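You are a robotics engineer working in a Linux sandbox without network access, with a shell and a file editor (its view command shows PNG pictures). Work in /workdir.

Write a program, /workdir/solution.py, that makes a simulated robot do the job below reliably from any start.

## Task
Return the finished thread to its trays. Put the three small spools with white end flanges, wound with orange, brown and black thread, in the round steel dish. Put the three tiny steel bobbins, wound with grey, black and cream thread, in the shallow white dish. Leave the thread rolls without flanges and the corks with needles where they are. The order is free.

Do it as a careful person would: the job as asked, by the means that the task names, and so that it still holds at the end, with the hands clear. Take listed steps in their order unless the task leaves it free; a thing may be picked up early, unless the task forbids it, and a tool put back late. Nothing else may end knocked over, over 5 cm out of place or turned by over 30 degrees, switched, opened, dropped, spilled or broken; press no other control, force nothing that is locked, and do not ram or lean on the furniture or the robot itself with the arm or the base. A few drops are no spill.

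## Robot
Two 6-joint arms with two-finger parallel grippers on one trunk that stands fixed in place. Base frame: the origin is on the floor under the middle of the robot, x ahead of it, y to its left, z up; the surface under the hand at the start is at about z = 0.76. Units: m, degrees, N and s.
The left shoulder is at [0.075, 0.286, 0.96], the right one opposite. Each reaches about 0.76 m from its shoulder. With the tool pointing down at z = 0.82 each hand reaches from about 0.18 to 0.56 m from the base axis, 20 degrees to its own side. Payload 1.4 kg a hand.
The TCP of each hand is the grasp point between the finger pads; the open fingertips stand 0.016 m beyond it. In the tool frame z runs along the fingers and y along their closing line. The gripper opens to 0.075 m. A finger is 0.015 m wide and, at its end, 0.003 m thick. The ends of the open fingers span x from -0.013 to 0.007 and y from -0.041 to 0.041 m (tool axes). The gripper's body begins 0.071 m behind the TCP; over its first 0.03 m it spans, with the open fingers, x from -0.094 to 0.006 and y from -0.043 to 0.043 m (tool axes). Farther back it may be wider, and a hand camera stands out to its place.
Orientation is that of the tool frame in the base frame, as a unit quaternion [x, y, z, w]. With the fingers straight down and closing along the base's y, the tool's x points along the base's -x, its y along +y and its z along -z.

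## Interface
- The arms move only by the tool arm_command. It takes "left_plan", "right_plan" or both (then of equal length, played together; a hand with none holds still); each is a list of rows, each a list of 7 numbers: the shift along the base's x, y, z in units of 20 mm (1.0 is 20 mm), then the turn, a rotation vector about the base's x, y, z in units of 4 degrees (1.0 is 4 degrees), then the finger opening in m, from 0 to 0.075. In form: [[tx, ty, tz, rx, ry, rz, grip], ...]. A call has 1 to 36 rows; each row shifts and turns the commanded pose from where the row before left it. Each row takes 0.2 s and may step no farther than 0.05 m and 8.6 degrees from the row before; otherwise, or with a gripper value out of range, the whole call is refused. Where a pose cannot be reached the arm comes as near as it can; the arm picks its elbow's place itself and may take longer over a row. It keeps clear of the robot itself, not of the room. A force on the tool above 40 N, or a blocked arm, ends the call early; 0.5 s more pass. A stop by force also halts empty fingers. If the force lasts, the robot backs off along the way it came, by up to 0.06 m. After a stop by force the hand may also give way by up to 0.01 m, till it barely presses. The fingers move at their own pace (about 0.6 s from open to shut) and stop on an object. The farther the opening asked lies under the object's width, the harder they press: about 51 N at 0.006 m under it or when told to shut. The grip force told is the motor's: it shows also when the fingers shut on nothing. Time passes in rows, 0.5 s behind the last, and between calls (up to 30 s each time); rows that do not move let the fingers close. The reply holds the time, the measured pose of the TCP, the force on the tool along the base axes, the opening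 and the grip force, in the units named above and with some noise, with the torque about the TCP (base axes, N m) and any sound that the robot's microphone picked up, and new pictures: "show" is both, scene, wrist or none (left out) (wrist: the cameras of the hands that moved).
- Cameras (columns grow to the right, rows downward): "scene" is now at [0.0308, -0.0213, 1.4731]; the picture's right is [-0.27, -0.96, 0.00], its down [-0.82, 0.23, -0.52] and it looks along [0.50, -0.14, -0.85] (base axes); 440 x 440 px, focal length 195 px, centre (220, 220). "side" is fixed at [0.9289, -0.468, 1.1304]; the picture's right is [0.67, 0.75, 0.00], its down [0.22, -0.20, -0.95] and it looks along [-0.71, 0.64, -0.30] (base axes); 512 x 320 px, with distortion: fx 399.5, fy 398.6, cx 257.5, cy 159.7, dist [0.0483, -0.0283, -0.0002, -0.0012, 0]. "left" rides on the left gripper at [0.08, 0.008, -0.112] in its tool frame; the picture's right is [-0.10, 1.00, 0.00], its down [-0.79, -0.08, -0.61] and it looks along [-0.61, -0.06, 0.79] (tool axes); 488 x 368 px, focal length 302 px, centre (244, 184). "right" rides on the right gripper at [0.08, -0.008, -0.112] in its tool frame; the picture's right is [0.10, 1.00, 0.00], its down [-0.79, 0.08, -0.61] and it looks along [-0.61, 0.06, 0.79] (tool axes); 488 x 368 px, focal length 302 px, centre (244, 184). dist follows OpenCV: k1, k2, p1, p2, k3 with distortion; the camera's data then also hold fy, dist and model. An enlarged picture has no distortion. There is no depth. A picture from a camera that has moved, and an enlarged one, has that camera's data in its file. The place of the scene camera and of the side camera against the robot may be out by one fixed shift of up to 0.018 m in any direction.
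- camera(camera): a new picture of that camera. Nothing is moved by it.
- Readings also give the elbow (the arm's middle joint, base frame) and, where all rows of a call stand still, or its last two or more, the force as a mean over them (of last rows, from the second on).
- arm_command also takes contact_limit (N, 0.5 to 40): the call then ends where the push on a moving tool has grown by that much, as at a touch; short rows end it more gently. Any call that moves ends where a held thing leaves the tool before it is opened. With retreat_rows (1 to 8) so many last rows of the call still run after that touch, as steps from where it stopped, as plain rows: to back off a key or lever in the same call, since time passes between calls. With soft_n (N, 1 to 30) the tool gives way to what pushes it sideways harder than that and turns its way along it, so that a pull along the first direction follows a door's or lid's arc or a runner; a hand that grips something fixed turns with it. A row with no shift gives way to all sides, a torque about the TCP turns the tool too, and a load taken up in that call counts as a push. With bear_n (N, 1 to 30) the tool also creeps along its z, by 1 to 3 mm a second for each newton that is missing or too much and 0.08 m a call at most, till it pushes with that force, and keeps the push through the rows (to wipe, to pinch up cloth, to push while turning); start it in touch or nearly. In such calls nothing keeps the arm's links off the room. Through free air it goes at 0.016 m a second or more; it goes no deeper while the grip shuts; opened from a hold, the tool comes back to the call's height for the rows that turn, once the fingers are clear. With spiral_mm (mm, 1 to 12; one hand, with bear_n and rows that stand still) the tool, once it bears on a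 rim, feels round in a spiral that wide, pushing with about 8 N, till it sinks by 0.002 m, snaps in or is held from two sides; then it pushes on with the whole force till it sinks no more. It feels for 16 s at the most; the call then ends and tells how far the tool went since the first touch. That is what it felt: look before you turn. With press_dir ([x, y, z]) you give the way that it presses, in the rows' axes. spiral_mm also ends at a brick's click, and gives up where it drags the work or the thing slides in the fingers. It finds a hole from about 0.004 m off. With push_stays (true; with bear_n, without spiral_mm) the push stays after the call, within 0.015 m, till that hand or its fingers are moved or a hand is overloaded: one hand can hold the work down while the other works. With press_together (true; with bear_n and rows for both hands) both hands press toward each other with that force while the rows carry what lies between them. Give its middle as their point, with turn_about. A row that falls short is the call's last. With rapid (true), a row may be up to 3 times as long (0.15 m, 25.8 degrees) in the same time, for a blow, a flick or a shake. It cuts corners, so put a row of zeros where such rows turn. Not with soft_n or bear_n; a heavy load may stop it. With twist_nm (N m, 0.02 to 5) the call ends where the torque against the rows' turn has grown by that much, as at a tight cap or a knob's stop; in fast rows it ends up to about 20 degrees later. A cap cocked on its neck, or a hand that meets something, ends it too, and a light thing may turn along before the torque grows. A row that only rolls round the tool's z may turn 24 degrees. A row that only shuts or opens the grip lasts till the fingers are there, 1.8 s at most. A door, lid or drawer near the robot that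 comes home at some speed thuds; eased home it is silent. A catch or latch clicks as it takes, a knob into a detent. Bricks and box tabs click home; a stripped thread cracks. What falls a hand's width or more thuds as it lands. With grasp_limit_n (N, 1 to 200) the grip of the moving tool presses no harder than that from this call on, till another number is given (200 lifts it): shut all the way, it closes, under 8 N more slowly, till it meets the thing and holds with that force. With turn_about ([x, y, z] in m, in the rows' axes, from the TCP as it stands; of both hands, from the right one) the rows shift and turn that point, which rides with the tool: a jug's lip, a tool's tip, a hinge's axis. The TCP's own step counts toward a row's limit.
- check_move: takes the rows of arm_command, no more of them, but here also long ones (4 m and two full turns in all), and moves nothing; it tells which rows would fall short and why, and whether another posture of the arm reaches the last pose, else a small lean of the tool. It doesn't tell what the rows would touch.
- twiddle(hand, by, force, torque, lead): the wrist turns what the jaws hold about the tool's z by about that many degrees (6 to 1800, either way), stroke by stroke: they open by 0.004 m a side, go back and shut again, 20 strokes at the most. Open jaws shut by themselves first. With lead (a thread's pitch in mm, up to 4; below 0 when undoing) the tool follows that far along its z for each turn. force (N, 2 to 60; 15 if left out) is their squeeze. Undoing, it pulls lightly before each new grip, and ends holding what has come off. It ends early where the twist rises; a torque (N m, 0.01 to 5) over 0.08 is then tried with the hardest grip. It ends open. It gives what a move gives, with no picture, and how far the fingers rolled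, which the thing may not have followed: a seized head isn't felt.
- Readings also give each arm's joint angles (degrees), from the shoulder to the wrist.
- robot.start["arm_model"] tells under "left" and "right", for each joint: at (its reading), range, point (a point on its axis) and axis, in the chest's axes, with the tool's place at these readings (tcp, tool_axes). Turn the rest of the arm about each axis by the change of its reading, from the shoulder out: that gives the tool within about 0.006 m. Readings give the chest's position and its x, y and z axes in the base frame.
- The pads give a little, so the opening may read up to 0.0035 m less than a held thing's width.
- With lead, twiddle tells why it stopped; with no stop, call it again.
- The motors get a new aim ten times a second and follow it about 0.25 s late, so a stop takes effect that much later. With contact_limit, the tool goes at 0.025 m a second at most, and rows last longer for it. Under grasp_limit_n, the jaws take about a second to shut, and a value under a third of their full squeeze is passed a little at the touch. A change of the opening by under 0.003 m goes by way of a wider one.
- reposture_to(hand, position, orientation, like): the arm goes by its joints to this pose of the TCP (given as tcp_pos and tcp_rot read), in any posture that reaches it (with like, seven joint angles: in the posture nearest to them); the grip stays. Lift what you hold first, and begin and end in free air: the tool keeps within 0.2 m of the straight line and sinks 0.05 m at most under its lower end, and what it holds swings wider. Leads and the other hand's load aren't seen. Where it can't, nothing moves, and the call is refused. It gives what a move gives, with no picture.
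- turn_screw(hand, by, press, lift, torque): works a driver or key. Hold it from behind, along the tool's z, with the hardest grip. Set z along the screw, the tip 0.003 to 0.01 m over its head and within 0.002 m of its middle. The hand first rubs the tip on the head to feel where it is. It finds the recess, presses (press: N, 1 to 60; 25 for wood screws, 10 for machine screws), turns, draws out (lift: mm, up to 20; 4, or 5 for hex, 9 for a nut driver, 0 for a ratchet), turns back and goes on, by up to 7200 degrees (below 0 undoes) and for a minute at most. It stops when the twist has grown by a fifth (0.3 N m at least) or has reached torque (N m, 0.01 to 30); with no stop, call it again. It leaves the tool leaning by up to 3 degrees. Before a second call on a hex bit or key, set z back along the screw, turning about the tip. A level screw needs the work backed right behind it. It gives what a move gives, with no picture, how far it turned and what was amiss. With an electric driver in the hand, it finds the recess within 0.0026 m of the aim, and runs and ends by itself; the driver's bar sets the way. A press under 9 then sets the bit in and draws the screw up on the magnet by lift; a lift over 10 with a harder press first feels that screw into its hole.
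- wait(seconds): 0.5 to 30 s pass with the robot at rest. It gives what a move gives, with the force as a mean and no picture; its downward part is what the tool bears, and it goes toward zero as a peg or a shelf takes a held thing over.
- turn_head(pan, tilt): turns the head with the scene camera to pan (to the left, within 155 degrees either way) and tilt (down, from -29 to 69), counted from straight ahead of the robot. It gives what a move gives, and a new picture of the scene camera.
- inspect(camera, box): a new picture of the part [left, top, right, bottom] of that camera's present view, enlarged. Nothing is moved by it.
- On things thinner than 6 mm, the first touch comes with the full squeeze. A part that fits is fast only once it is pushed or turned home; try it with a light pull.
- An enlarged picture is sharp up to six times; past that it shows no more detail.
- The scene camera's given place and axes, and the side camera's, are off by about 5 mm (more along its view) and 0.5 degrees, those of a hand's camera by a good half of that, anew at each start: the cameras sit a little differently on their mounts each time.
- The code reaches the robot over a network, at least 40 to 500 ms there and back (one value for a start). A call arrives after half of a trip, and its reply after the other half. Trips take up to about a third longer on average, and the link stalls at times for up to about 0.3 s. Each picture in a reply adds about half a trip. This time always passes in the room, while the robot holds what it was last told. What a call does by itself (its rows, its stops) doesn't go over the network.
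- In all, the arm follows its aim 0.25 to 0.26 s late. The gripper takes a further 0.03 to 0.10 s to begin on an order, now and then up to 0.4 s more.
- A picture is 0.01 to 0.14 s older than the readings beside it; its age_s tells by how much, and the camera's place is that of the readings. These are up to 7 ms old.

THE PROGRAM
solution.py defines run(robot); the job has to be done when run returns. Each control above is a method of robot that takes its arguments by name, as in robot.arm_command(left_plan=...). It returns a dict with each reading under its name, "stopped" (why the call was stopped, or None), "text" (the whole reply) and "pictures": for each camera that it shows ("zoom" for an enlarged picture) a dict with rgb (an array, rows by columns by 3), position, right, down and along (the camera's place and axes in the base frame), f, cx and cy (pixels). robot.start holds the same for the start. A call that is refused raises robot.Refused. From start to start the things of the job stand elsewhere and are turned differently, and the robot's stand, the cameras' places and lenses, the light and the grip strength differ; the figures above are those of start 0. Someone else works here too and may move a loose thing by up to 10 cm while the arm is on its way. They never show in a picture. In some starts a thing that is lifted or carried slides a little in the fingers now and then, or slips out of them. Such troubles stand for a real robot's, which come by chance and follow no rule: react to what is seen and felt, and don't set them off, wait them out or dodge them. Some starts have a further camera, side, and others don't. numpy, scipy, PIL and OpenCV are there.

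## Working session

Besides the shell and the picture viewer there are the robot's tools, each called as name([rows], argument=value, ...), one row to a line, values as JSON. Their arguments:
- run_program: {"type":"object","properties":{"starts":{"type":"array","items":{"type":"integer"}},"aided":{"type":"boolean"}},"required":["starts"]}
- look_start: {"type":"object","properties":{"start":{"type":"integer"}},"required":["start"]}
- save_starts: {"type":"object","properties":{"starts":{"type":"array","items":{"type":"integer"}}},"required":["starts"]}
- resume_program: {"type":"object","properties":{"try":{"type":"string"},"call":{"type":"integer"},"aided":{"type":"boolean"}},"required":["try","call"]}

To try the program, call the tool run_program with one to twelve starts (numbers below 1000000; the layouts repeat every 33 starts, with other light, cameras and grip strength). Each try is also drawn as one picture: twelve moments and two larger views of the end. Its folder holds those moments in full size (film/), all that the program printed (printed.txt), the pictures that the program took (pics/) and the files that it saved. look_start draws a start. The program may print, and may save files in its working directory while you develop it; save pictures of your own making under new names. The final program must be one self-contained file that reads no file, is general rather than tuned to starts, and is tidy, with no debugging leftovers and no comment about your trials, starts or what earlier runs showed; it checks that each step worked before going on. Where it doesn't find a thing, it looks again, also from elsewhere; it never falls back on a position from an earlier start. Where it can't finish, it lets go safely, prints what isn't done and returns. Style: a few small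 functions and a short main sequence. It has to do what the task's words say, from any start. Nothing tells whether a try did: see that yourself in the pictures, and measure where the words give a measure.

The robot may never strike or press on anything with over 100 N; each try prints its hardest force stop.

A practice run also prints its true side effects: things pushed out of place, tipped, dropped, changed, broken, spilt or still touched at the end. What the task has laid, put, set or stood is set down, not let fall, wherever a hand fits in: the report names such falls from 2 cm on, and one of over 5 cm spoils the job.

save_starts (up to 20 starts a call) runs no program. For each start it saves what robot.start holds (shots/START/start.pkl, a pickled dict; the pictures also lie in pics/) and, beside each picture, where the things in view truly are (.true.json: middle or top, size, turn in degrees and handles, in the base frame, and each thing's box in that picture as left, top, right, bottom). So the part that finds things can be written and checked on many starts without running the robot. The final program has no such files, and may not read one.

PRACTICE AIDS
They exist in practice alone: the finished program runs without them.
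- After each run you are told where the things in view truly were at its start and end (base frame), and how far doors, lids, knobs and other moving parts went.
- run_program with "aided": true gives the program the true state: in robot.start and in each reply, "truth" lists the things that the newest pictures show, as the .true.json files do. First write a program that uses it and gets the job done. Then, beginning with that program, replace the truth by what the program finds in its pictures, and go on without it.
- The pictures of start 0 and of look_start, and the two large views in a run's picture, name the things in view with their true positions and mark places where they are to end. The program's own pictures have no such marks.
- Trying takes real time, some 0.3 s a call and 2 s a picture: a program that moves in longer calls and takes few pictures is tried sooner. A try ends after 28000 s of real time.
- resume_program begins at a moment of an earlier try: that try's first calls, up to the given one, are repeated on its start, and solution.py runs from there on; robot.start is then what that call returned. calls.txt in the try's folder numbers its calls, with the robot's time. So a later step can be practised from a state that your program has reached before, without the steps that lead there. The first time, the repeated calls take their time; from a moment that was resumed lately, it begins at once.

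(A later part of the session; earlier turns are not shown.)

```bash
cd /workdir && wc -l core.py harness.py && cat harness.py && sed -n 1,420p core.py
```

```text
 1041 core.py
   56 harness.py
 1097 total


# ================================================================ DEV HARNESS
import pickle as _pk, time as _time, traceback as _tb
np.set_printoptions(precision=1, suppress=True, linewidth=200)
_run = run
_STATE = dict(n=0, t=0, out=None)
def _say(*a):
    print('[%d %.0fs]' % (_STATE['n'], _STATE['t']), *a, file=_STATE['out'], flush=True)
def _p(pose): return np.r_[pose[:2] * 1e3, (pose[2] - TABLE) * 1e3, np.degrees(pose[3:])]
class _Rec:
    def __init__(s, robot):
        s.r, s.start, s.Refused, s.f = robot, robot.start, robot.Refused, open('log.pkl', 'wb')
        s.dump('start', {}, robot.start)
    def dump(s, name, kw, r):
        if isinstance(r, dict):
            r = dict(r); r['pictures'] = {k: {a: b for a, b in v.items() if a != 'rgb'} for k, v in r.get('pictures', {}).items()}
            _STATE['t'] = r.get('time_s', _STATE['t'])
        _pk.dump((name, kw, r), s.f); s.f.flush()
    def __getattr__(s, name):
        def call(**kw):
            _STATE['n'] += 1
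            try: r = getattr(s.r, name)(**kw)
            except s.r.Refused as e:
                s.dump(name, kw, str(e)); _say('REFUSED', e); raise
            s.dump(name, kw, r)
            if r.get('stopped') or 'sound' in r['text'] or 'short' in r['text']: _say('NOTE', r.get('stopped'), [l for l in r['text'].split('\n') if 'sound' in l or 'short' in l])
            return r
        return call
def _wrap(owner, name, after):
    f = owner[name] if isinstance(owner, dict) else getattr(owner, name)
    def g(*a, **k):
        r = f(*a, **k); after(r, *a, **k); return r
    owner.__setitem__(name, g) if isinstance(owner, dict) else setattr(owner, name, g)
def _th(t): return '%s%s%s %.2f' % (t.kind.name[:2], _p(np.r_[t.centre]), 'U' if abs(t.axis[2]) > .9 else '%d/%d' % (np.degrees(np.arctan2(t.axis[1], t.axis[0])) % 180, np.degrees(np.arcsin(t.axis[2]))), t.score)
_wrap(Head, 'survey', lambda r, *a: _say('SCENE', a[1:3], ' | '.join(_th(t) for t in [*r.dishes.values(), *r.reels])))
_wrap(globals(), 'choose_grasp', lambda r, *a: _say('GRASP', r[0].side, _p(r[1].pose), 'open %.0f cost %.1f' % (r[1].opening * 1e3, r[1].cost)))
_wrap(globals(), 'plan_release', lambda r, h, *a: h.load and _say('RELEASE', r.thing.kind.name, _p(r.pose), 'cost %.1f' % r.cost))
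_wrap(Hand, 'locate', lambda r, h, *a: _say('  look', '%.2f' % a[0].likeness(a[1].moved(h.tool)), 'off', h.offset * 1e3, 'skew', h.skew.as_rotvec(degrees=True), 'at', _p(h.pose)))
_wrap(Hand, 'shift', lambda r, h, g, *a, **k: _say('  shift z%.0f' % ((g[2] - TABLE) * 1e3), (_p(h.pose) - _p(g))[:3], 'F', h.reading[h.side + '_force']))
_wrap(Hand, 'grip', lambda r, h, o: _say('  grip %.1f -> %.1f' % (o * 1e3, h.width * 1e3), _p(h.pose)))
_wrap(globals(), 'fitted', lambda r, t, v, *a, **k: v[0].clear is not None and _say('  fit', t.kind.name, (r.centre - t.centre) * 1e3, '%.2f %.2f' % (r.score, v[0].support(r))))
_wrap(Trouble, '__init__', lambda r, s, *a: 'know this' in a[0] or _say('TROUBLE', *a))
def _plain(t): return t and (t.kind.name, t.centre, t.axis, t.score)
def _keep(*a): _pk.dump(a, _STATE['keep']); _STATE['keep'].flush()
_wrap(Head, 'survey', lambda r, *a: _keep('scene', _STATE['n'], [(cv2.imencode('.png', t.rgb)[1], t.pose, t.f, t.centre) for t in r.tops], [_plain(t) for t in [*r.dishes.values(), *r.reels]]))
_aim = Hand.aim_at
def _aim_at(h, scene, thing, *a, **k):
    _keep('aim', _STATE['n'] + 1, h.side, h.mount, h.offset, h.skew.as_rotvec(), _plain(h.load), _plain(thing))
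    return _aim(h, scene, thing, *a, **k)
Hand.aim_at = _aim_at
def run(robot):
    _STATE['keep'] = open('keep.pkl', 'wb')
    _STATE['out'] = open('dev.txt', 'w')
    try: _run(_Rec(robot))
    except Exception: print(_tb.format_exc())
"""Put the flanged spools in the steel dish and the bobbins in the white dish.

Each round the head looks at the table from two sides, which gives a height map and the things on it.
One reel is then carried over; the hand finds its true place by matching its camera against that map.
"""
from contextlib import suppress
from dataclasses import dataclass, replace
from functools import cached_property

import cv2
import numpy as np
from scipy import ndimage
from scipy.optimize import least_squares
from scipy.spatial.transform import Rotation

TABLE = 0.76
UP = np.array([0.0, 0.0, 1.0])
CLOSING = np.array([0.0, 1.0, 0.0])
DOWN = np.diag([-1.0, 1.0, -1.0])
COUNT = 3
ROUNDS = 22
TRIES = 5
DETOUR = 10
LIKELY, CERTAIN = 6.7, 9.5
FAMILIAR = 0.27
OUTLOOKS = ((40, 58), (-40, 58), (55, 66), (-55, 66))
PIXEL = 0.0008
VOXEL = 0.002
MAP_CORNER = np.array([0.75, 0.38])
MAP_SHAPE = (740, 950)
WRIST = np.array([-0.044, 0, -0.1664])
WIGGLE = np.array([(-0.0017, 0.0022, -0.0065), (0, 1, 0.3)])
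FULL, NEAR, FAR = (0, 360), (-90, 90), (70, 290)

# A finger in tool axes, y counted from its pad: its edge as the hand's camera sees it,
# and its cross sections as (z, x of its back, thickness).
FINGER_EDGE = np.array([(6, 15.5, -31.4), (6, 7.6, -12.9), (6, 2.3, 15.1),
                        (4.9, 0.4, 16), (-7.5, 0.4, 16), (-36.1, 0.4, -24.3)]) / 1000
FINGER_SECTIONS = np.array([(-62, -94, 22), (-47, -94, 22), (-32, -48, 16), (-13, -28, 8), (16, -7.5, 3)]) / 1000


class Trouble(Exception):
    """A step did not work."""


# ---------------------------------------------------------------- geometry

def frame(rotation=np.eye(3), position=(0, 0, 0)):
    pose = np.eye(4)
    pose[:3, :3], pose[:3, 3] = rotation, position
    return pose


def twist(values):
    """The frame for a rotation vector followed by a shift."""
    return frame(Rotation.from_rotvec(values[:3]).as_matrix(), values[3:])


def norm(vector):
    return np.linalg.norm(vector, axis=-1)


def dot(a, b):
    return np.sum(a * b, axis=-1)


def unit(vector):
    return vector / (norm(vector)[..., None] + 1e-12)


def segments(line):
    """The points of a line as pairs of segment ends."""
    return np.repeat(line, 2, axis=0)[1:-1]


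def best_of(score, spread, tries=300, rounds=8):
    """The values, within about spread of zero, that score best. score takes many rows of values at once."""
    rng = np.random.default_rng(0)
    elite = np.zeros((1, len(spread)))
    for step in np.geomspace(1, 0.04, rounds):
        values = np.r_[elite, rng.choice(elite, tries) + step * rng.normal(0, spread, (tries, len(spread)))]
        scores = score(values)
        elite = values[np.argsort(-scores)[:tries // 25]]
    return elite[0], scores.max()


def attitude(pose):
    """The tool's axes for a pose (x, y, z, yaw, lean, pitch); with all angles zero the fingers point down."""
    return Rotation.from_euler("ZXY", pose[..., 3:]).as_matrix() @ DOWN


def carried(pose, points):
    """Where points given in tool axes are at a pose."""
    return pose[..., None, :3] + points @ np.swapaxes(attitude(pose), -1, -2)


def raised(pose, height):
    return pose + np.multiply.outer(height, np.eye(6)[2])


def backed(pose, distance):
    """The pose drawn upward along the finger pads."""
    upward = -attitude(pose * [1, 1, 1, 1, 1, 0])[..., 2]
    return pose + distance * upward @ np.eye(3, 6)


# ---------------------------------------------------------------- the things

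@dataclass(frozen=True)
class Kind:
    """A round thing. rings are its edges as (radius, place along the axis, arc in sight), and a hand's picture is shrunk
    by its scales to find them. A reel has the radius of its thread, a dish the (radius, height) of its floor.
    faint is the least score of a match in the head's pictures, likeness the least in a hand's."""
    name: str
    radius: float
    length: float
    rings: tuple = ()
    scales: tuple = (1, 2, 4)
    thread: float = 0.0
    floor: tuple = ()
    faint: float = 0.25
    likeness: float = 0.26

    @cached_property
    def strokes(self):
        lines = []
        for radius, place, arc in self.rings:
            turn = np.radians(np.linspace(*arc, 3 + int(np.ptp(arc) * radius ** 0.5 * 0.9)))
            lines.append(np.c_[radius * np.cos(turn), radius * np.sin(turn), np.full(len(turn), place)])
        for y in (-self.thread, self.thread) if self.thread else ():
            lines.append(np.linspace([0, y, -0.4 * self.length], [0, y, 0.3 * self.length], 2 + int(self.length / 0.004)))
        return np.concatenate([segments(line) for line in lines])


SPOOL = Kind("spool", 0.017, 0.0495, scales=(2, 3), thread=0.0158, faint=7.2, rings=(
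    (0.0163, 0.0247, FULL), (0.0035, 0.0247, FULL), (0.0166, 0.0195, NEAR), (0.015, -0.020, NEAR), (0.0167, -0.0241, NEAR)))
BOBBIN = Kind("bobbin", 0.0104, 0.011, scales=(1,), thread=0.009, faint=5.3, rings=(
    (0.0103, 0.0053, FULL), (0.0027, 0.0053, FULL), (0.0104, -0.005, NEAR)))
STEEL_DISH = Kind("steel dish", 0.075, 0.042, floor=(0.062, 0.014), rings=((0.0752, 0.020, FULL),))
WHITE_DISH = Kind("white dish", 0.055, 0.024, floor=(0.030, 0.0085), likeness=0.36, rings=(
    (0.0545, 0.0115, FULL), (0.0305, -0.005, FAR)))
BARE_TABLE = Kind("table", 0.04, 0, floor=(0.04, 0))
HOME = {SPOOL: STEEL_DISH, BOBBIN: WHITE_DISH}


@dataclass(eq=False)
class Thing:
    kind: Kind
    centre: np.ndarray
    axis: np.ndarray
    score: float = 0.0

    def outline(self, eye):
        """Segments along the edges that show from eye."""
        sight = eye - self.centre
        axis = self.axis * np.copysign(1, dot(self.axis, sight))[..., None]
        aside = unit(np.cross(axis, sight))
        return self.centre[..., None, :] + self.kind.strokes @ np.stack([np.cross(aside, axis), aside, axis], axis=-2)

    def extent(self, direction):
        """How far the thing reaches from its centre in a direction."""
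        along = np.abs(dot(self.axis, direction)).clip(0, 1)
        return along * self.kind.length / 2 + np.sqrt(1 - along ** 2) * self.kind.radius

    def covers(self, points, margin):
        along = (points - self.centre) @ self.axis
        across = norm(points - self.centre - along[..., None] * self.axis)
        return (np.abs(along) < self.kind.length / 2 + margin) & (across < self.kind.radius + margin)

    def surface(self, step):
        """Points all over a reel, or over the inside of a dish."""
        radius, half = self.kind.radius, self.kind.length / 2
        profile = [(0, -half), (radius, -half), (radius, half), (0, half)]
        if self.kind.floor:
            floor = np.array(self.kind.floor) - [0, half]
            profile = [floor, (radius - 0.002, half), (radius, half)]
        rings = []
        for r, z in subdivided(np.array(profile), step):
            turn = np.linspace(0, 2 * np.pi, int(2 * np.pi * r / step) + 1, endpoint=False)
            rings.append(np.c_[np.full(len(turn), z), r * np.cos(turn), r * np.sin(turn)])
        return self.centre + np.concatenate(rings) @ [self.axis, *np.linalg.svd([self.axis])[2][1:]]


def subdivided(line, step):
    parts = [np.linspace(a, b, int(norm(b - a) / step) + 1, endpoint=False) for a, b in zip(line, line[1:])]
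    return np.concatenate(parts + [line[-1:]])


# ---------------------------------------------------------------- pictures

def blur(image, sigma):
    return cv2.GaussianBlur(image, (0, 0), sigma)


def sample(image, pixels):
    grid = np.float32(pixels - 0.5).reshape(-1, pixels.shape[-2], 2)
    return cv2.remap(image, grid, None, cv2.INTER_CUBIC).reshape(pixels.shape[:-1] + image.shape[2:])


def texture(rgb):
    """Fine detail at even contrast, whatever the exposure."""
    grey = np.log(rgb.mean(axis=2, dtype=np.float32) + 20)
    detail = blur(grey, 0.8) - blur(grey, 3)
    return detail / np.sqrt(blur(detail ** 2, 3) + 0.015 ** 2)


def hatching(rgb):
    """How strongly thin lines show round each pixel."""
    grey = cv2.cvtColor(rgb, cv2.COLOR_RGB2GRAY)
    return np.sqrt(blur(np.log((grey + 20.0) / (cv2.medianBlur(grey, 9) + 20.0)) ** 2, 3))


@dataclass
class View:
    rgb: np.ndarray
    pose: np.ndarray
    f: float
    centre: np.ndarray
    clear: np.ndarray = None

    @staticmethod
    def of(picture):
        axes = np.column_stack([picture["right"], picture["down"], picture["along"]])
        return View(picture["rgb"], frame(axes, picture["position"]), picture["f"], np.array([picture["cx"], picture["cy"]]))

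    @property
    def eye(self):
        return self.pose[:3, 3]

    @cached_property
    def edges(self):
        """Sharp edges by their doubled angle, so that it does not matter which side is the lighter."""
        image = blur(np.log(np.float32(self.rgb) + 40), 0.6)
        gx, gy = cv2.Scharr(image, -1, 1, 0) / 32, cv2.Scharr(image, -1, 0, 1) / 32
        power = (gx ** 2 + gy ** 2).mean(axis=2)
        field = np.dstack([(gy ** 2 - gx ** 2).mean(axis=2), (-2 * gx * gy).mean(axis=2)])
        field /= (power + blur(power, 2) + 0.015 ** 2)[..., None] / 2
        return field - blur(field, 5)

    def moved(self, change):
        return replace(self, pose=change @ self.pose)

    def shrunk(self, factor):
        rgb, clear = (cv2.resize(image, None, fx=1 / factor, fy=1 / factor, interpolation=cv2.INTER_AREA)
                      for image in (self.rgb, self.clear))
        return View(rgb, self.pose, self.f / factor, self.centre / factor, clear)

    def project(self, points):
        local = (points - self.eye) @ self.pose[:3, :3]
        return local[..., :2] / np.maximum(local[..., 2:], 0.005) * self.f + self.centre

    def at_height(self, pixels, z):
        rays = (pixels - self.centre) / self.f @ self.pose[:3, :2].T + self.pose[:3, 2]
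        return self.eye + rays * ((z - self.eye[2]) / rays[..., 2])[..., None]

    def uncovered(self, bodies, margin):
        """Which pixels are more than margin away from the silhouettes of these sets of points."""
        mask = np.ones(self.rgb.shape[:2], np.float32)
        for points in bodies:
            cv2.fillConvexPoly(mask, cv2.convexHull(np.int32(self.project(points))), 0)
        return cv2.erode(mask, np.ones((2 * margin + 1,) * 2))

    def drawn(self, strokes):
        """Where segments lie in the picture, and their doubled directions weighted by length."""
        ends = self.project(strokes)
        first, last = ends[..., 0::2, :], ends[..., 1::2, :]
        dx, dy = np.moveaxis(last - first, -1, 0)
        length = np.sqrt(dx * dx + dy * dy) + 1e-9
        weight = 1 / (length * length.sum(axis=-1, keepdims=True))
        return (first + last) / 2, np.stack([(dx * dx - dy * dy) * weight, 2 * dx * dy * weight], axis=-1)

    def evidence(self, strokes):
        """The edges under the segments, and the segments' directions weighted by how much of them is in clear sight."""
        pixels, directions = self.drawn(strokes)
        if self.clear is not None:
            directions *= sample(self.clear, pixels)[..., None]
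            directions /= np.sqrt(norm(directions).sum(axis=-1) + 0.001)[..., None, None]
        return sample(self.edges, pixels), directions

    def agreement(self, strokes):
        return np.multiply(*self.evidence(strokes)).sum(axis=(-1, -2))

    def support(self, thing):
        """How well a thing's outline agrees in the direction where it agrees least."""
        edges, directions = self.evidence(thing.outline(self.eye))
        weights = np.c_[directions, -directions].clip(0)
        return np.min(dot(edges, unit(directions)) @ weights / (weights.sum(axis=0) + 0.001))


def top_view(tiles):
    """Join pictures taken from one place into one that looks straight down on the table."""
    eye = tiles[0].eye
    top = View(None, frame([[0, -1, 0], [-1, 0, 0], [0, 0, -1]], eye),
               (eye[2] - TABLE) / PIXEL, (MAP_CORNER - eye[:2])[::-1] / PIXEL)
    corners = np.float32([[200, 200], [700, 200], [700, 600], [200, 600]])
    total = np.zeros(MAP_SHAPE + (4,), np.float32)
    for tile in tiles:
        seen = np.float32(tile.project(top.at_height(corners, TABLE)))
        warp = cv2.getPerspectiveTransform(seen - 0.5, corners - 0.5)
        fade = np.sqrt(np.outer(*map(np.hanning, tile.rgb.shape[:2])))[..., None]
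        total += cv2.warpPerspective(np.float32(np.dstack([tile.rgb * fade, fade])), warp, MAP_SHAPE[::-1], flags=cv2.INTER_CUBIC)
    top.rgb = np.uint8(np.clip(total[..., :3] / np.maximum(total[..., 3:], 0.001), 0, 255))
    return top


def height_map(tops):
    """Height over the table for each pixel of the first view, and how well the views agree there."""
    first, second = (texture(top.rgb) for top in tops)
    levels = np.arange(-0.016, 0.090, 0.002)
    baseline = (tops[0].eye - tops[1].eye)[1::-1] / PIXEL
    heights, best, total = np.zeros((3,) + MAP_SHAPE, np.float32)
    for level in levels:
        shift = baseline * level / (tops[0].eye[2] - TABLE - level)
        other = cv2.warpAffine(second, np.c_[np.eye(2), shift], MAP_SHAPE[::-1], flags=cv2.INTER_LANCZOS4)
        match = blur(first * other, 2.5) / (blur(first ** 2 + other ** 2, 2.5) / 2 + 0.1)
        match = (2 * match + blur(match, 8)) / 3
        heights[match > best] = level
        best, total = np.maximum(best, match), total + match
    heights, trust = cv2.medianBlur(heights, 5), np.minimum(best, best - total / len(levels) + 0.2)
    if np.mean(trust > 0.5) < 0.1:
        raise Trouble("the head's two views do not match")
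    return heights - float(np.percentile(heights[trust > 0.5], range(3, 13)).mean()), trust


# ---------------------------------------------------------------- finding things

def resting(kind, xy):
    """The ways in which a thing can rest on the table at xy."""
    turns = np.radians(np.arange(0, 180, 7.5)) if kind.thread else []
    lying = [Thing(kind, np.r_[xy, TABLE + kind.radius], np.array([np.cos(t), np.sin(t), 0])) for t in turns]
    return lying + [Thing(kind, np.r_[xy, TABLE + kind.length / 2], UP)]


def stencil(thing, view, pad):
    pixels, directions = view.drawn(thing.outline(view.eye))
    cols, rows = np.rint(pixels - view.project(thing.centre) + pad).astype(int).T
    image = np.zeros((2 * pad + 1, 2 * pad + 1, 2), np.float32)
    np.add.at(image, (rows, cols), directions)
    image = blur(image, 1)
    return image / np.linalg.norm(image)


def candidates(kind, top, count, allowed=np.ones(MAP_SHAPE), block=190):
    """The places in a top view that look most like the outline of this kind."""
    pad = int((kind.radius + kind.length / 2) / PIXEL) + 12
    edges = np.pad(top.edges, ((pad, pad), (pad, pad), (0, 0)))
    found = []
    for row in range(0, MAP_SHAPE[0], block):
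        for col in range(0, MAP_SHAPE[1], block):
            window = edges[row:row + block + 2 * pad, col:col + block + 2 * pad]
            poses = resting(kind, top.at_height(np.array([col, row]) + block / 2, TABLE)[:2])
            scores = np.array([cv2.matchTemplate(window, stencil(pose, top, pad), cv2.TM_CCORR) for pose in poses])
            best = scores.max(axis=0) * allowed[row:row + block, col:col + block]
            for r, c in np.argwhere((best == ndimage.maximum_filter(best, 11)) & (best > 0)):
                pose = poses[scores[:, r, c].argmax()]
                centre = top.at_height(np.array([col + c, row + r]) + 0.5, pose.centre[2])
                found.append(replace(pose, centre=centre, score=best[r, c]))
    return sorted(found, key=lambda thing: -thing.score)[:count]


def fitted(thing, views, shift, depth, turn, tries, pivot=None):
    """The thing shifted and turned, by about these amounts, till its outline lies best on the edges in the views."""
    axes = np.array([[1, 0, 0], [0, 1, 0], unit(views[0].eye - thing.centre)]) * [[shift], [shift], [depth]]
    lever = np.zeros(3) if pivot is None else thing.centre - pivot

    def varied(x):
        spin = turn * x[..., 3:]
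        return replace(thing, centre=thing.centre + x[..., :3] @ axes + np.cross(spin, lever), axis=unit(thing.axis + np.cross(spin, thing.axis)))

    def score(x):
        return np.mean([view.agreement(varied(x).outline(view.eye)) for view in views], axis=0) - 0.01 * norm(x) ** 2

    best, value = best_of(score, np.ones(6), tries, 8 + tries // 400)
    return replace(varied(best), score=value)


def find_dish(kind, tops, depth=0.0002):
    dish = max((fitted(guess, tops, 0.002, depth, 0, 500) for guess in candidates(kind, tops[0], 4)), key=lambda thing: thing.score)
    if dish.score < kind.faint:
        raise Trouble(f"the {kind.name} is not in sight")
    return dish


def align_pair(tops, pans):
    """Corrections for both head poses, from the error of the mount that makes matching rays meet."""
    sift = cv2.SIFT_create(3000)
    images = [np.uint8(np.clip(128 + 50 * texture(top.rgb), 0, 255)) for top in tops]
    (keys_a, looks_a), (keys_b, looks_b) = (sift.detectAndCompute(image, None) for image in images)
    good = [m for m, other in cv2.BFMatcher().knnMatch(looks_a, looks_b, 2) if m.distance < 0.7 * other.distance]
    if len(good) < 20:
        raise Trouble("the head's two views do not match")
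    pixels = np.array([(keys_a[m.queryIdx].pt, keys_b[m.trainIdx].pt) for m in good]) + 0.5
    pixels = pixels[norm(pixels[:, 0] - pixels[:, 1]) < 80]
    heads = [twist([0, 0, np.radians(pan), *top.eye]) for top, pan in zip(tops, pans)]

    def corrections(mount):
        return [head @ twist([*mount[:2], 0, *mount[2:], 0]) @ np.linalg.inv(head) for head in heads]

    def misses(mount):
        a, b = (tops[i].moved(change).at_height(pixels[:, i], TABLE) for i, change in enumerate(corrections(mount)))
        gap = (a - b) / PIXEL
        return np.r_[gap[:, 0], np.median(gap[:, 1]), mount / 0.05]

    mount = np.zeros(4)
    for loss in ("soft_l1", "cauchy"):
        mount = least_squares(misses, mount, loss=loss, f_scale=0.5, x_scale=0.01).x
    return corrections(mount)


def level_pair(tops):
    """Corrections that give the white dish its known size and stand it on the table."""
    centres = [find_dish(WHITE_DISH, [top], depth=0.02).centre for top in tops]
    z = np.mean(centres, axis=0)[2]
    sideways = [top.at_height(top.project(centre), z)[1] for top, centre in zip(tops, centres)]
    return [frame(position=[0, np.mean(sideways) - y, TABLE + WHITE_DISH.length / 2 - z]) for y in sideways]


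class Head:
    def __init__(self, robot):
        self.robot, self.corrections, self.earliest = robot, {}, {}
```

```bash
cd /workdir && sed -n 420,760p core.py
```

```text
        self.robot, self.corrections, self.earliest = robot, {}, {}

    def tiles(self, pan, tilt):
        """Enlarged pictures that cover the table in front of the robot."""
        whole = View.of(self.robot.turn_head(pan=pan, tilt=tilt)["pictures"]["scene"])
        size, side = len(whole.rgb), int(whole.f * 0.48)
        spots = whole.project(np.mgrid[0.2:0.73:20j, -0.33:0.35:25j, TABLE:TABLE:1j].reshape(3, -1).T).clip(0, size)
        cells, counts = np.unique((spots - spots.min(axis=0)) // (0.88 * side), axis=0, return_counts=True)
        corners = (spots.min(axis=0) + (0.88 * cells[counts > 3] - 0.06) * side).clip(0, size - side).astype(int).tolist()
        replies = [self.robot.inspect(camera="scene", box=[x, y, x + side, y + side]) for x, y in corners]
        return [View.of(reply["pictures"]["zoom"]) for reply in replies]

    def survey(self, pan, tilt, delivered):
        sides = self.tiles(pan, tilt), self.tiles(-pan, tilt)

        def tops(changes):
            return [top_view([tile.moved(change) for tile in tiles]) for tiles, change in zip(sides, changes)]

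        if (pan, tilt) not in self.corrections:
            aligned = align_pair(tops([frame(), frame()]), (pan, -pan))
            self.corrections[pan, tilt] = np.matmul(level_pair(tops(aligned)), aligned)
        views = tops(self.corrections[pan, tilt])
        return Scene(views, self.earliest.setdefault((pan, tilt), views[0]), delivered)


class Scene:
    """What the head sees: the table's relief, the dish for each kind of reel, and the reels."""

    def __init__(self, tops, earliest, delivered):
        self.tops, self.delivered = tops, delivered
        heights, self.trust = height_map(tops)
        self.heights = heights.clip(0) * (self.trust > 0.45)
        pixels = np.dstack(np.indices(MAP_SHAPE)[::-1]) + 0.5
        self.points, self.flat = (np.float32(tops[0].at_height(pixels, TABLE + height)) for height in (self.heights, 0.015))
        self.changed = blur((texture(tops[0].rgb) - texture(earliest.rgb)) ** 2, 6) > 0.7
        self.dishes = {kind: find_dish(dish, tops) for kind, dish in HOME.items()}
        self.trust *= tops[0].uncovered([self.dishes[SPOOL].surface(0.01)], 0)  # steel mirrors what is round it
        self.matches, self.reels = {}, []
        bumps = cv2.morphologyEx(self.heights, cv2.MORPH_TOPHAT, np.ones((45, 45)))
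        self.find_reels(SPOOL, blur(self.heights, 6) > 0.014)
        self.find_reels(BOBBIN, (blur(bumps, 3) > 0.005) & (blur(self.heights, 3) < 0.028))

    def find_reels(self, kind, right_height):
        """Add the matches for this kind. Less proof is asked in its dish and where the picture has changed."""
        top = self.tops[0]
        in_dish = top.uncovered([self.dishes[kind].surface(0.01)], 0) == 0
        odds = np.where(self.changed | in_dish, 1.5, right_height) * top.uncovered([reel.surface(0.005) for reel in self.reels], 4)
        guesses = [self.grounded(guess) for guess in candidates(kind, top, 24, odds)]
        fits = [fitted(guess, self.tops, 0.0015, 0.002, 0.1, 200) for guess in guesses]
        self.debug = getattr(self, "debug", []) + list(zip(guesses, fits))
        for guess, reel in zip(guesses, fits):
            end_in_sight = min(abs(reel.axis @ unit(top.eye - reel.centre)), 0.5)
            reel.score = guess.score * (0.5 + np.mean([view.support(reel) for view in self.tops])) * (0.8 + 0.4 * end_in_sight)
        found = self.matches[kind] = []
        for reel in sorted(fits, key=lambda reel: -reel.score):
            if not any(other.covers(reel.centre, 0.004) for other in found):
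                found.append(self.grounded(reel))
        brought = list(filter(self.at_home, found))[:min(self.delivered[kind], COUNT - 1)]
        self.reels += [reel for reel in found if reel.score > LIKELY or reel in brought]

    def grounded(self, reel):
        """The reel shifted along the line of sight till it rests on the table or in the dish that it is seen in."""
        top, floor = self.tops[0], TABLE
        if abs(reel.axis[2]) < 0.25 or abs(reel.axis[2]) > 0.95:
            reel = replace(reel, axis=unit(reel.axis * [1, 1, 0]) if abs(reel.axis[2]) < 0.25 else UP)
        floor += sum(dish.kind.floor[1] for dish in self.dishes.values() if dish.covers(reel.centre, 0))
        return replace(reel, centre=top.at_height(top.project(reel.centre), floor + reel.extent(UP)))

    def at_home(self, reel):
        dish = self.dishes[reel.kind]
        return norm((reel.centre - dish.centre)[:2]) < dish.kind.radius - 0.01

    def count(self, kind):
        return sum(reel.score > LIKELY and self.at_home(reel) for reel in self.matches[kind])

    def strays(self, kind):
        return [reel for reel in self.matches[kind] if reel.score > kind.faint and not self.at_home(reel)]

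    def shortfall(self):
        """What is not done yet, in words."""
        outside = {kind: sum(reel.score > CERTAIN for reel in self.strays(kind)) for kind in HOME}
        return "; ".join(f"{self.count(kind)} of {COUNT} {kind.name}s seen in the {dish.name}, {outside[kind]} outside it"
                         for kind, dish in HOME.items() if self.count(kind) < COUNT or outside[kind])

    def room(self, without=None):
        """The free room between the known things, the bunches of needles and the rest of the relief, rid of its specks."""
        top = self.tops[0]
        things = filter(None, (*self.dishes.values(), *self.reels, without))
        surfaces = {thing: thing.surface(VOXEL / 2) for thing in things}
        unknown = top.uncovered(surfaces.values(), 3)
        bodies = ndimage.grey_opening(ndimage.percentile_filter((self.heights * unknown)[::2, ::2], 33, 7), 6)
        needles = self.needles(unknown)[::2, ::2] & (ndimage.maximum_filter(bodies, 25) < 0.033)
        heights = np.maximum(ndimage.maximum_filter(bodies, 5) * (bodies > 0.004), 0.029 * needles)
        clutter = top.at_height(2 * np.argwhere(heights)[:, ::-1] + 0.5, TABLE + heights[heights > 0])
        surfaces.pop(without, None)
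        return Room(np.concatenate([clutter, *surfaces.values()]))

    def needles(self, where):
        """Patches of thin lines that fit no single height, followed out to their ends."""
        lines = hatching(self.tops[0].rgb) * where
        tangled = blur(np.float32(lines * (0.8 - self.trust) > 0.04), 7) > 0.7
        on_table = (self.trust > 0.55) & (self.heights < 0.008)
        return ndimage.binary_dilation(tangled, iterations=35, mask=(lines > 0.1) & ~on_table)

    @cached_property
    def landmarks(self):
        grey = np.log(self.tops[0].rgb.mean(axis=2, dtype=np.float32) + 40)
        corners = cv2.goodFeaturesToTrack(blur(grey, 1), 1500, 0.002, 9, mask=np.uint8(self.trust > 0.55), blockSize=9)
        return corners[:, 0].astype(int)

    def overlay(self, view, ground, shrink):
        """A hand's view laid over the map: its pixel for each place, where it has clear sight, and the detail in both."""
        pixels = np.float32(view.project(ground[::shrink, ::shrink]))
        usable = sample(view.clear, pixels) > 0.9
        seen = texture(sample(blur(view.rgb, 0.4 * shrink), pixels)) * usable
        return pixels, usable, seen, texture(blur(self.tops[0].rgb, 0.4 * shrink)[::shrink, ::shrink])

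    def likeness(self, view):
        """How well a hand's view agrees with the map; near ground counts the most."""
        _, usable, seen, known = self.overlay(view, self.points, 2)
        weights = usable * (self.trust[::2, ::2] > 0.45) / norm(self.points[::2, ::2] - view.eye).clip(0.12) ** 1.5
        return dot(unit((weights * seen).ravel()), unit((weights * known).ravel()))

    def sightings(self, view, ground, shrink, half, reach):
        """Rows of a landmark's point and the pixel where the view shows it, sought within reach of where it should be."""
        pixels, usable, seen, known = self.overlay(view, ground, shrink)
        found = []
        for col, row in self.landmarks // shrink:
            if usable[row, col]:
                patch, window = (cv2.getRectSubPix(image, (2 * size + 1,) * 2, (float(col), float(row)))
                                 for image, size in ((known, half), (seen, half + reach)))
                _, best, _, at = cv2.minMaxLoc(cv2.matchTemplate(window, patch, cv2.TM_CCORR))
                if best > 0.35 * np.sum(patch ** 2):
                    spot = np.add([at], (col, row)) - reach + 0.5
                    found.append([*self.points[row * shrink, col * shrink], *sample(pixels, spot)[0]])
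        return np.float64(found).reshape(-1, 5)

    def located(self, view):
        """A hand's view at the place that agrees best with the map, out of several that its landmarks suggest."""
        def refined(guess, reach):
            for *search, tolerance in ((2, 10, reach, 6), (1, 11, 12, 3), (1, 9, 4, 2)):
                guess = resected(view, self.sightings(guess, self.points, *search), tolerance)
            return guess

        rough = self.sightings(view, self.flat, 2, 10, 35)
        near = rough[norm(rough[:, :3] - view.eye) < 0.3]
        guesses = [view, refined(view, 8), *(refined(resected(view, rows, 8), 20) for rows in (rough, near))]
        best = max(guesses, key=self.likeness)
        return max(best, refined(best, 8), key=self.likeness)


def resected(view, sightings, tolerance):
    """The view placed so that as many of the sighted points as possible fall on their pixels; unmoved if too few do."""
    if len(sightings) < 12:
        return view
    points, pixels = sightings[:, :3], sightings[:, 3:]
    ok, _, _, kept = cv2.solvePnPRansac((points - view.eye) @ view.pose[:3, :3], (pixels - view.centre) / view.f,
                                        np.eye(3), None, iterationsCount=3000, confidence=0.9999,
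                                        reprojectionError=tolerance / view.f, flags=cv2.SOLVEPNP_AP3P)
    if not ok or len(kept) < 10:
        return view

    def placed(x):
        return replace(view, pose=view.pose @ twist(x))

    def misses(x, kept):
        doubt = np.tile(x / np.repeat([0.1, 0.02], 3), tolerance + 2)
        return np.r_[(placed(x).project(points[kept]) - pixels[kept]).ravel(), doubt]

    x = least_squares(misses, np.zeros(6), args=(kept.ravel(),), x_scale=0.01).x
    return placed(least_squares(misses, x, args=(slice(None),), loss="cauchy", f_scale=tolerance / 3, x_scale=0.01).x)


# ---------------------------------------------------------------- planning

def gripper_parts(opening, step=0.005):
    """Points over the two fingers, the body and the camera, in tool axes."""
    z = np.arange(0.016, -0.062, -step)
    back, thickness = (np.interp(z, FINGER_SECTIONS[:, 0], FINGER_SECTIONS[:, i]) for i in (1, 2))
    finger = np.concatenate([subdivided(np.array([(0.006, 0, h), (0.006, t, h), (b, t, h), (b, 0, h)]), step + t / 2)
                             for h, b, t in zip(z, back, thickness)]) + [0, opening / 2, 0]
    body = np.mgrid[-0.1:0.012:9j, -0.048:0.048:7j, -0.11:-0.066:2j].reshape(3, -1).T
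    camera = np.mgrid[0.072:0.108:3j, -0.022:0.022:3j, -0.14:-0.107:2j].reshape(3, -1).T
    return finger, finger * [1, -1, 1], body, camera


SHUT = np.concatenate(gripper_parts(0))
SPREAD = np.concatenate(gripper_parts(1)) - SHUT


def gripper(opening):
    return SHUT + np.multiply.outer(opening, SPREAD)


class Room:
    """How far each place over the table is from the nearest obstacle; below zero inside one."""

    def __init__(self, points):
        self.shape = np.r_[np.array(MAP_SHAPE) * PIXEL / VOXEL, 60].astype(int)
        self.relief = np.zeros(self.shape[:2], np.float32)
        np.maximum.at(self.relief, self.cells(points)[:2], points[:, 2] - TABLE)
        layers = []
        for z in (np.arange(self.shape[2]) + 0.5) * VOXEL:
            beside = (cv2.distanceTransform(np.uint8(self.relief < z), cv2.DIST_L2, 5) - 0.5) * VOXEL
            layer = np.float32(np.where(self.relief < z, beside, z - self.relief))
            layers.append(np.minimum(layer, layers[-1] + 1.5 * VOXEL) if layers else layer)
        self.distances = np.dstack(layers)

    def cells(self, points):
        index = (points - [*MAP_CORNER, TABLE]) / [-VOXEL, -VOXEL, VOXEL]
        return tuple(np.moveaxis(index.astype(int).clip(0, self.shape - 1), -1, 0))

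    def clearance(self, points):
        return self.distances[self.cells(points)].min(axis=-1)

    def bare_spot(self):
        """A free part of the table that both hands reach."""
        spots = np.mgrid[0.3:0.5:21j, -0.08:0.08:17j, TABLE:TABLE:1j].reshape(3, -1).T
        merit = self.clearance(spots[:, None]).clip(0, 0.055) - 0.05 * norm(spots - spots.mean(axis=0))
        return Thing(BARE_TABLE, spots[merit.argmax()], UP)

    def leeway(self, pose, opening):
        """The gripper's clearance at a pose and on the last of its way there."""
        return np.min([self.clearance(carried(backed(pose, d), gripper(opening))) for d in (0, 0.025)], axis=0)


def beyond(value, limit, scale):
    return (np.maximum(value - limit, 0) / scale) ** 2


def tight(clearance):
    return beyond(0.009, clearance, 0.004)


@dataclass
class Plan:
    thing: Thing
    pose: np.ndarray
    opening: float
    cost: float


def plan_grasp(hand, room, reel, yaw):
    """The best way to take the reel with the hand turned to about this yaw."""
    height = reel.extent(UP)
    bite = np.clip(height - 0.006, 0.003, 0.011)
    lowest = reel.centre[2] - 0.3 * height - 0.7 * bite
    sizes = np.array([2 * reel.kind.radius, reel.kind.length])

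    def plan(x):
        pose = np.r_[reel.centre, yaw, 0, 0] + x[..., :3] @ np.eye(3, 6, 3)
        tool = attitude(pose)
        pose[..., :3] -= tool @ [-0.002, 0, 0.016 - bite]
        width = 2 * reel.extent(tool[..., 1])
        opening = np.minimum(width + 0.014 + np.abs(x[..., 3]), 0.075)
        play = (opening - width) / 2
        lift = (lowest - carried(pose, gripper(opening))[..., 2].min(axis=-1)).clip(0)
        pose = raised(pose, lift)
        facing = np.abs(tool[..., 1] @ reel.axis)
        askew = np.minimum(facing ** 2, 1 - facing ** 2) / 0.2 ** 2
        leeway = np.minimum(room.leeway(pose, opening), room.clearance(carried(pose, gripper(width))))
        cost = (tight(leeway) + (0.021 - leeway).clip(0) / 0.003 + 1.5 * tight(play) + play / 0.025
                + askew + (lift / (0.4 * height)) ** 2 + 3.4 * (width / sizes.min() - 1) ** 2
                + norm(x[..., 1:3] / [0.3, 0.6]) ** 2 + hand.strain(raised(backed(pose, 0.03), 0.04)))
        return Plan(reel, pose, opening, cost)

    return plan(best_of(lambda x: -plan(x).cost, [0.4, 0.25, 0.35, 0.004])[0])


def plan_release(hand, scene, room, load, site):
    """The best way to set the load, given in tool axes, down on the floor of a site."""
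    radius, floor = site.kind.floor[0], site.centre[2] - site.kind.length / 2 + site.kind.floor[1]
    opening = min(2 * load.extent(CLOSING) + 0.008, 0.075)
    hull = load.surface(0.4 * load.kind.radius)
    others = [(reel.centre - site.centre)[:2] for reel in scene.reels if site.covers(reel.centre, 0)]

    def plan(x):
        pose = np.r_[site.centre, 0, 0, 0] + x * [1, 1, 0, 1, 1, 1]
        tool = attitude(pose)
        pose[..., :3] -= tool @ load.centre
        lowest = [carried(pose, points)[..., 2].min(axis=-1) - floor for points in (hull, gripper(opening))]
        lift = np.abs(x[..., 2]) + 0.004 - np.minimum(*lowest)
        pose = raised(pose, lift)
        slope = np.abs((tool @ load.axis)[..., 2])
        cost = (0.5 * tight(room.leeway(pose, opening)) + tight(room.clearance(carried(pose, hull)) + 0.003)
                + hand.strain(raised(pose, 0.06)) + ((lowest[0] + lift) / 0.007) ** 2
                + np.minimum(slope ** 2, 1 - slope ** 2) * load.kind.length / 0.005 + 2 * norm(x[..., 4:]) ** 2
                + beyond(norm(x[..., :2]), radius - load.kind.radius, 0.002) + 6 * (0.6 - norm(x[..., :2]) / radius).clip(0))
        if len(others) == 1:
            cost += norm(x[..., :2] - others[0]) / 0.01 - 2.5 * load.kind.radius / 0.01
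        return Plan(site, pose, opening, cost + DETOUR * (site.kind == BARE_TABLE))

    return plan(best_of(lambda x: -plan(x).cost, [radius / 2.5, radius / 2.5, 0.004, 1.2, 0.35, 0.3], 1000, 12)[0])


def in_hand(reel, pose):
    tool = attitude(pose)
    return replace(reel, centre=(reel.centre - pose[:3]) @ tool * [1, 0, 1], axis=reel.axis @ tool)


def choose_release(hand, scene, room, load, origin=None):
    """Into the load's dish; onto a bare spot if it has to be wiped off, or if only the other hand gets to the dish."""
    spot = room.bare_spot()
    direct = plan_release(hand, scene, room, load, spot if hand.sticky else scene.dishes[load.kind])
    if direct.cost < DETOUR or origin is not None and spot.covers(origin, 0.03):
        return direct
    return min(direct, plan_release(hand, scene, room, load, spot), key=lambda plan: plan.cost)


def choose_grasp(hands, scene, room, reel, history):
    """The hand and grasp that make taking the reel and putting it down the easiest; a new grasp before a tried one."""
    options = []
    heading = np.arctan2(reel.axis[1], reel.axis[0] + 1e-9) % (np.pi / 2)
    for hand in hands:
        for yaw in heading + np.arange(-2, 2) * np.pi / 2:
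            grasp = plan_grasp(hand, room, reel, yaw)
            grasp.cost += 3 * sum(norm((old.pose - grasp.pose)[:4] * [1, 1, 1, 0.03]) < 0.015 for old in history)
            options.append((hand, grasp))
    options = sorted(options, key=lambda option: option[1].cost)[:5]
    costs = [grasp.cost + choose_release(hand, scene, room, in_hand(reel, grasp.pose), reel.centre).cost for hand, grasp in options]
    return options[np.argmin(costs)]


def choose_reel(scene, history):
    """The next reel to fetch, if any: the least tried one, spools first and from near to far.
    A match needs the more proof, the fuller its set is by the deliveries and by what is seen in the dish."""
    def tries(reel):
        return sum(reel.covers(plan.thing.centre, 0) for plan in history)

    def proof(reel):
        return reel.score - 0.5 * tries(reel)

    reels = []
    for kind in HOME:
        for rank, reel in enumerate(sorted(scene.strays(kind), key=proof, reverse=True)):
            doubts = sum(rank + count >= COUNT for count in (scene.delivered[kind], scene.count(kind)))
            if proof(reel) > (0, LIKELY, CERTAIN)[doubts] and tries(reel) < (TRIES if reel.score > LIKELY else 1):
                reels.append(reel)
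    return min(reels, key=lambda reel: (reel.score < LIKELY, tries(reel), reel.kind != SPOOL, reel.centre[0]), default=None)
```

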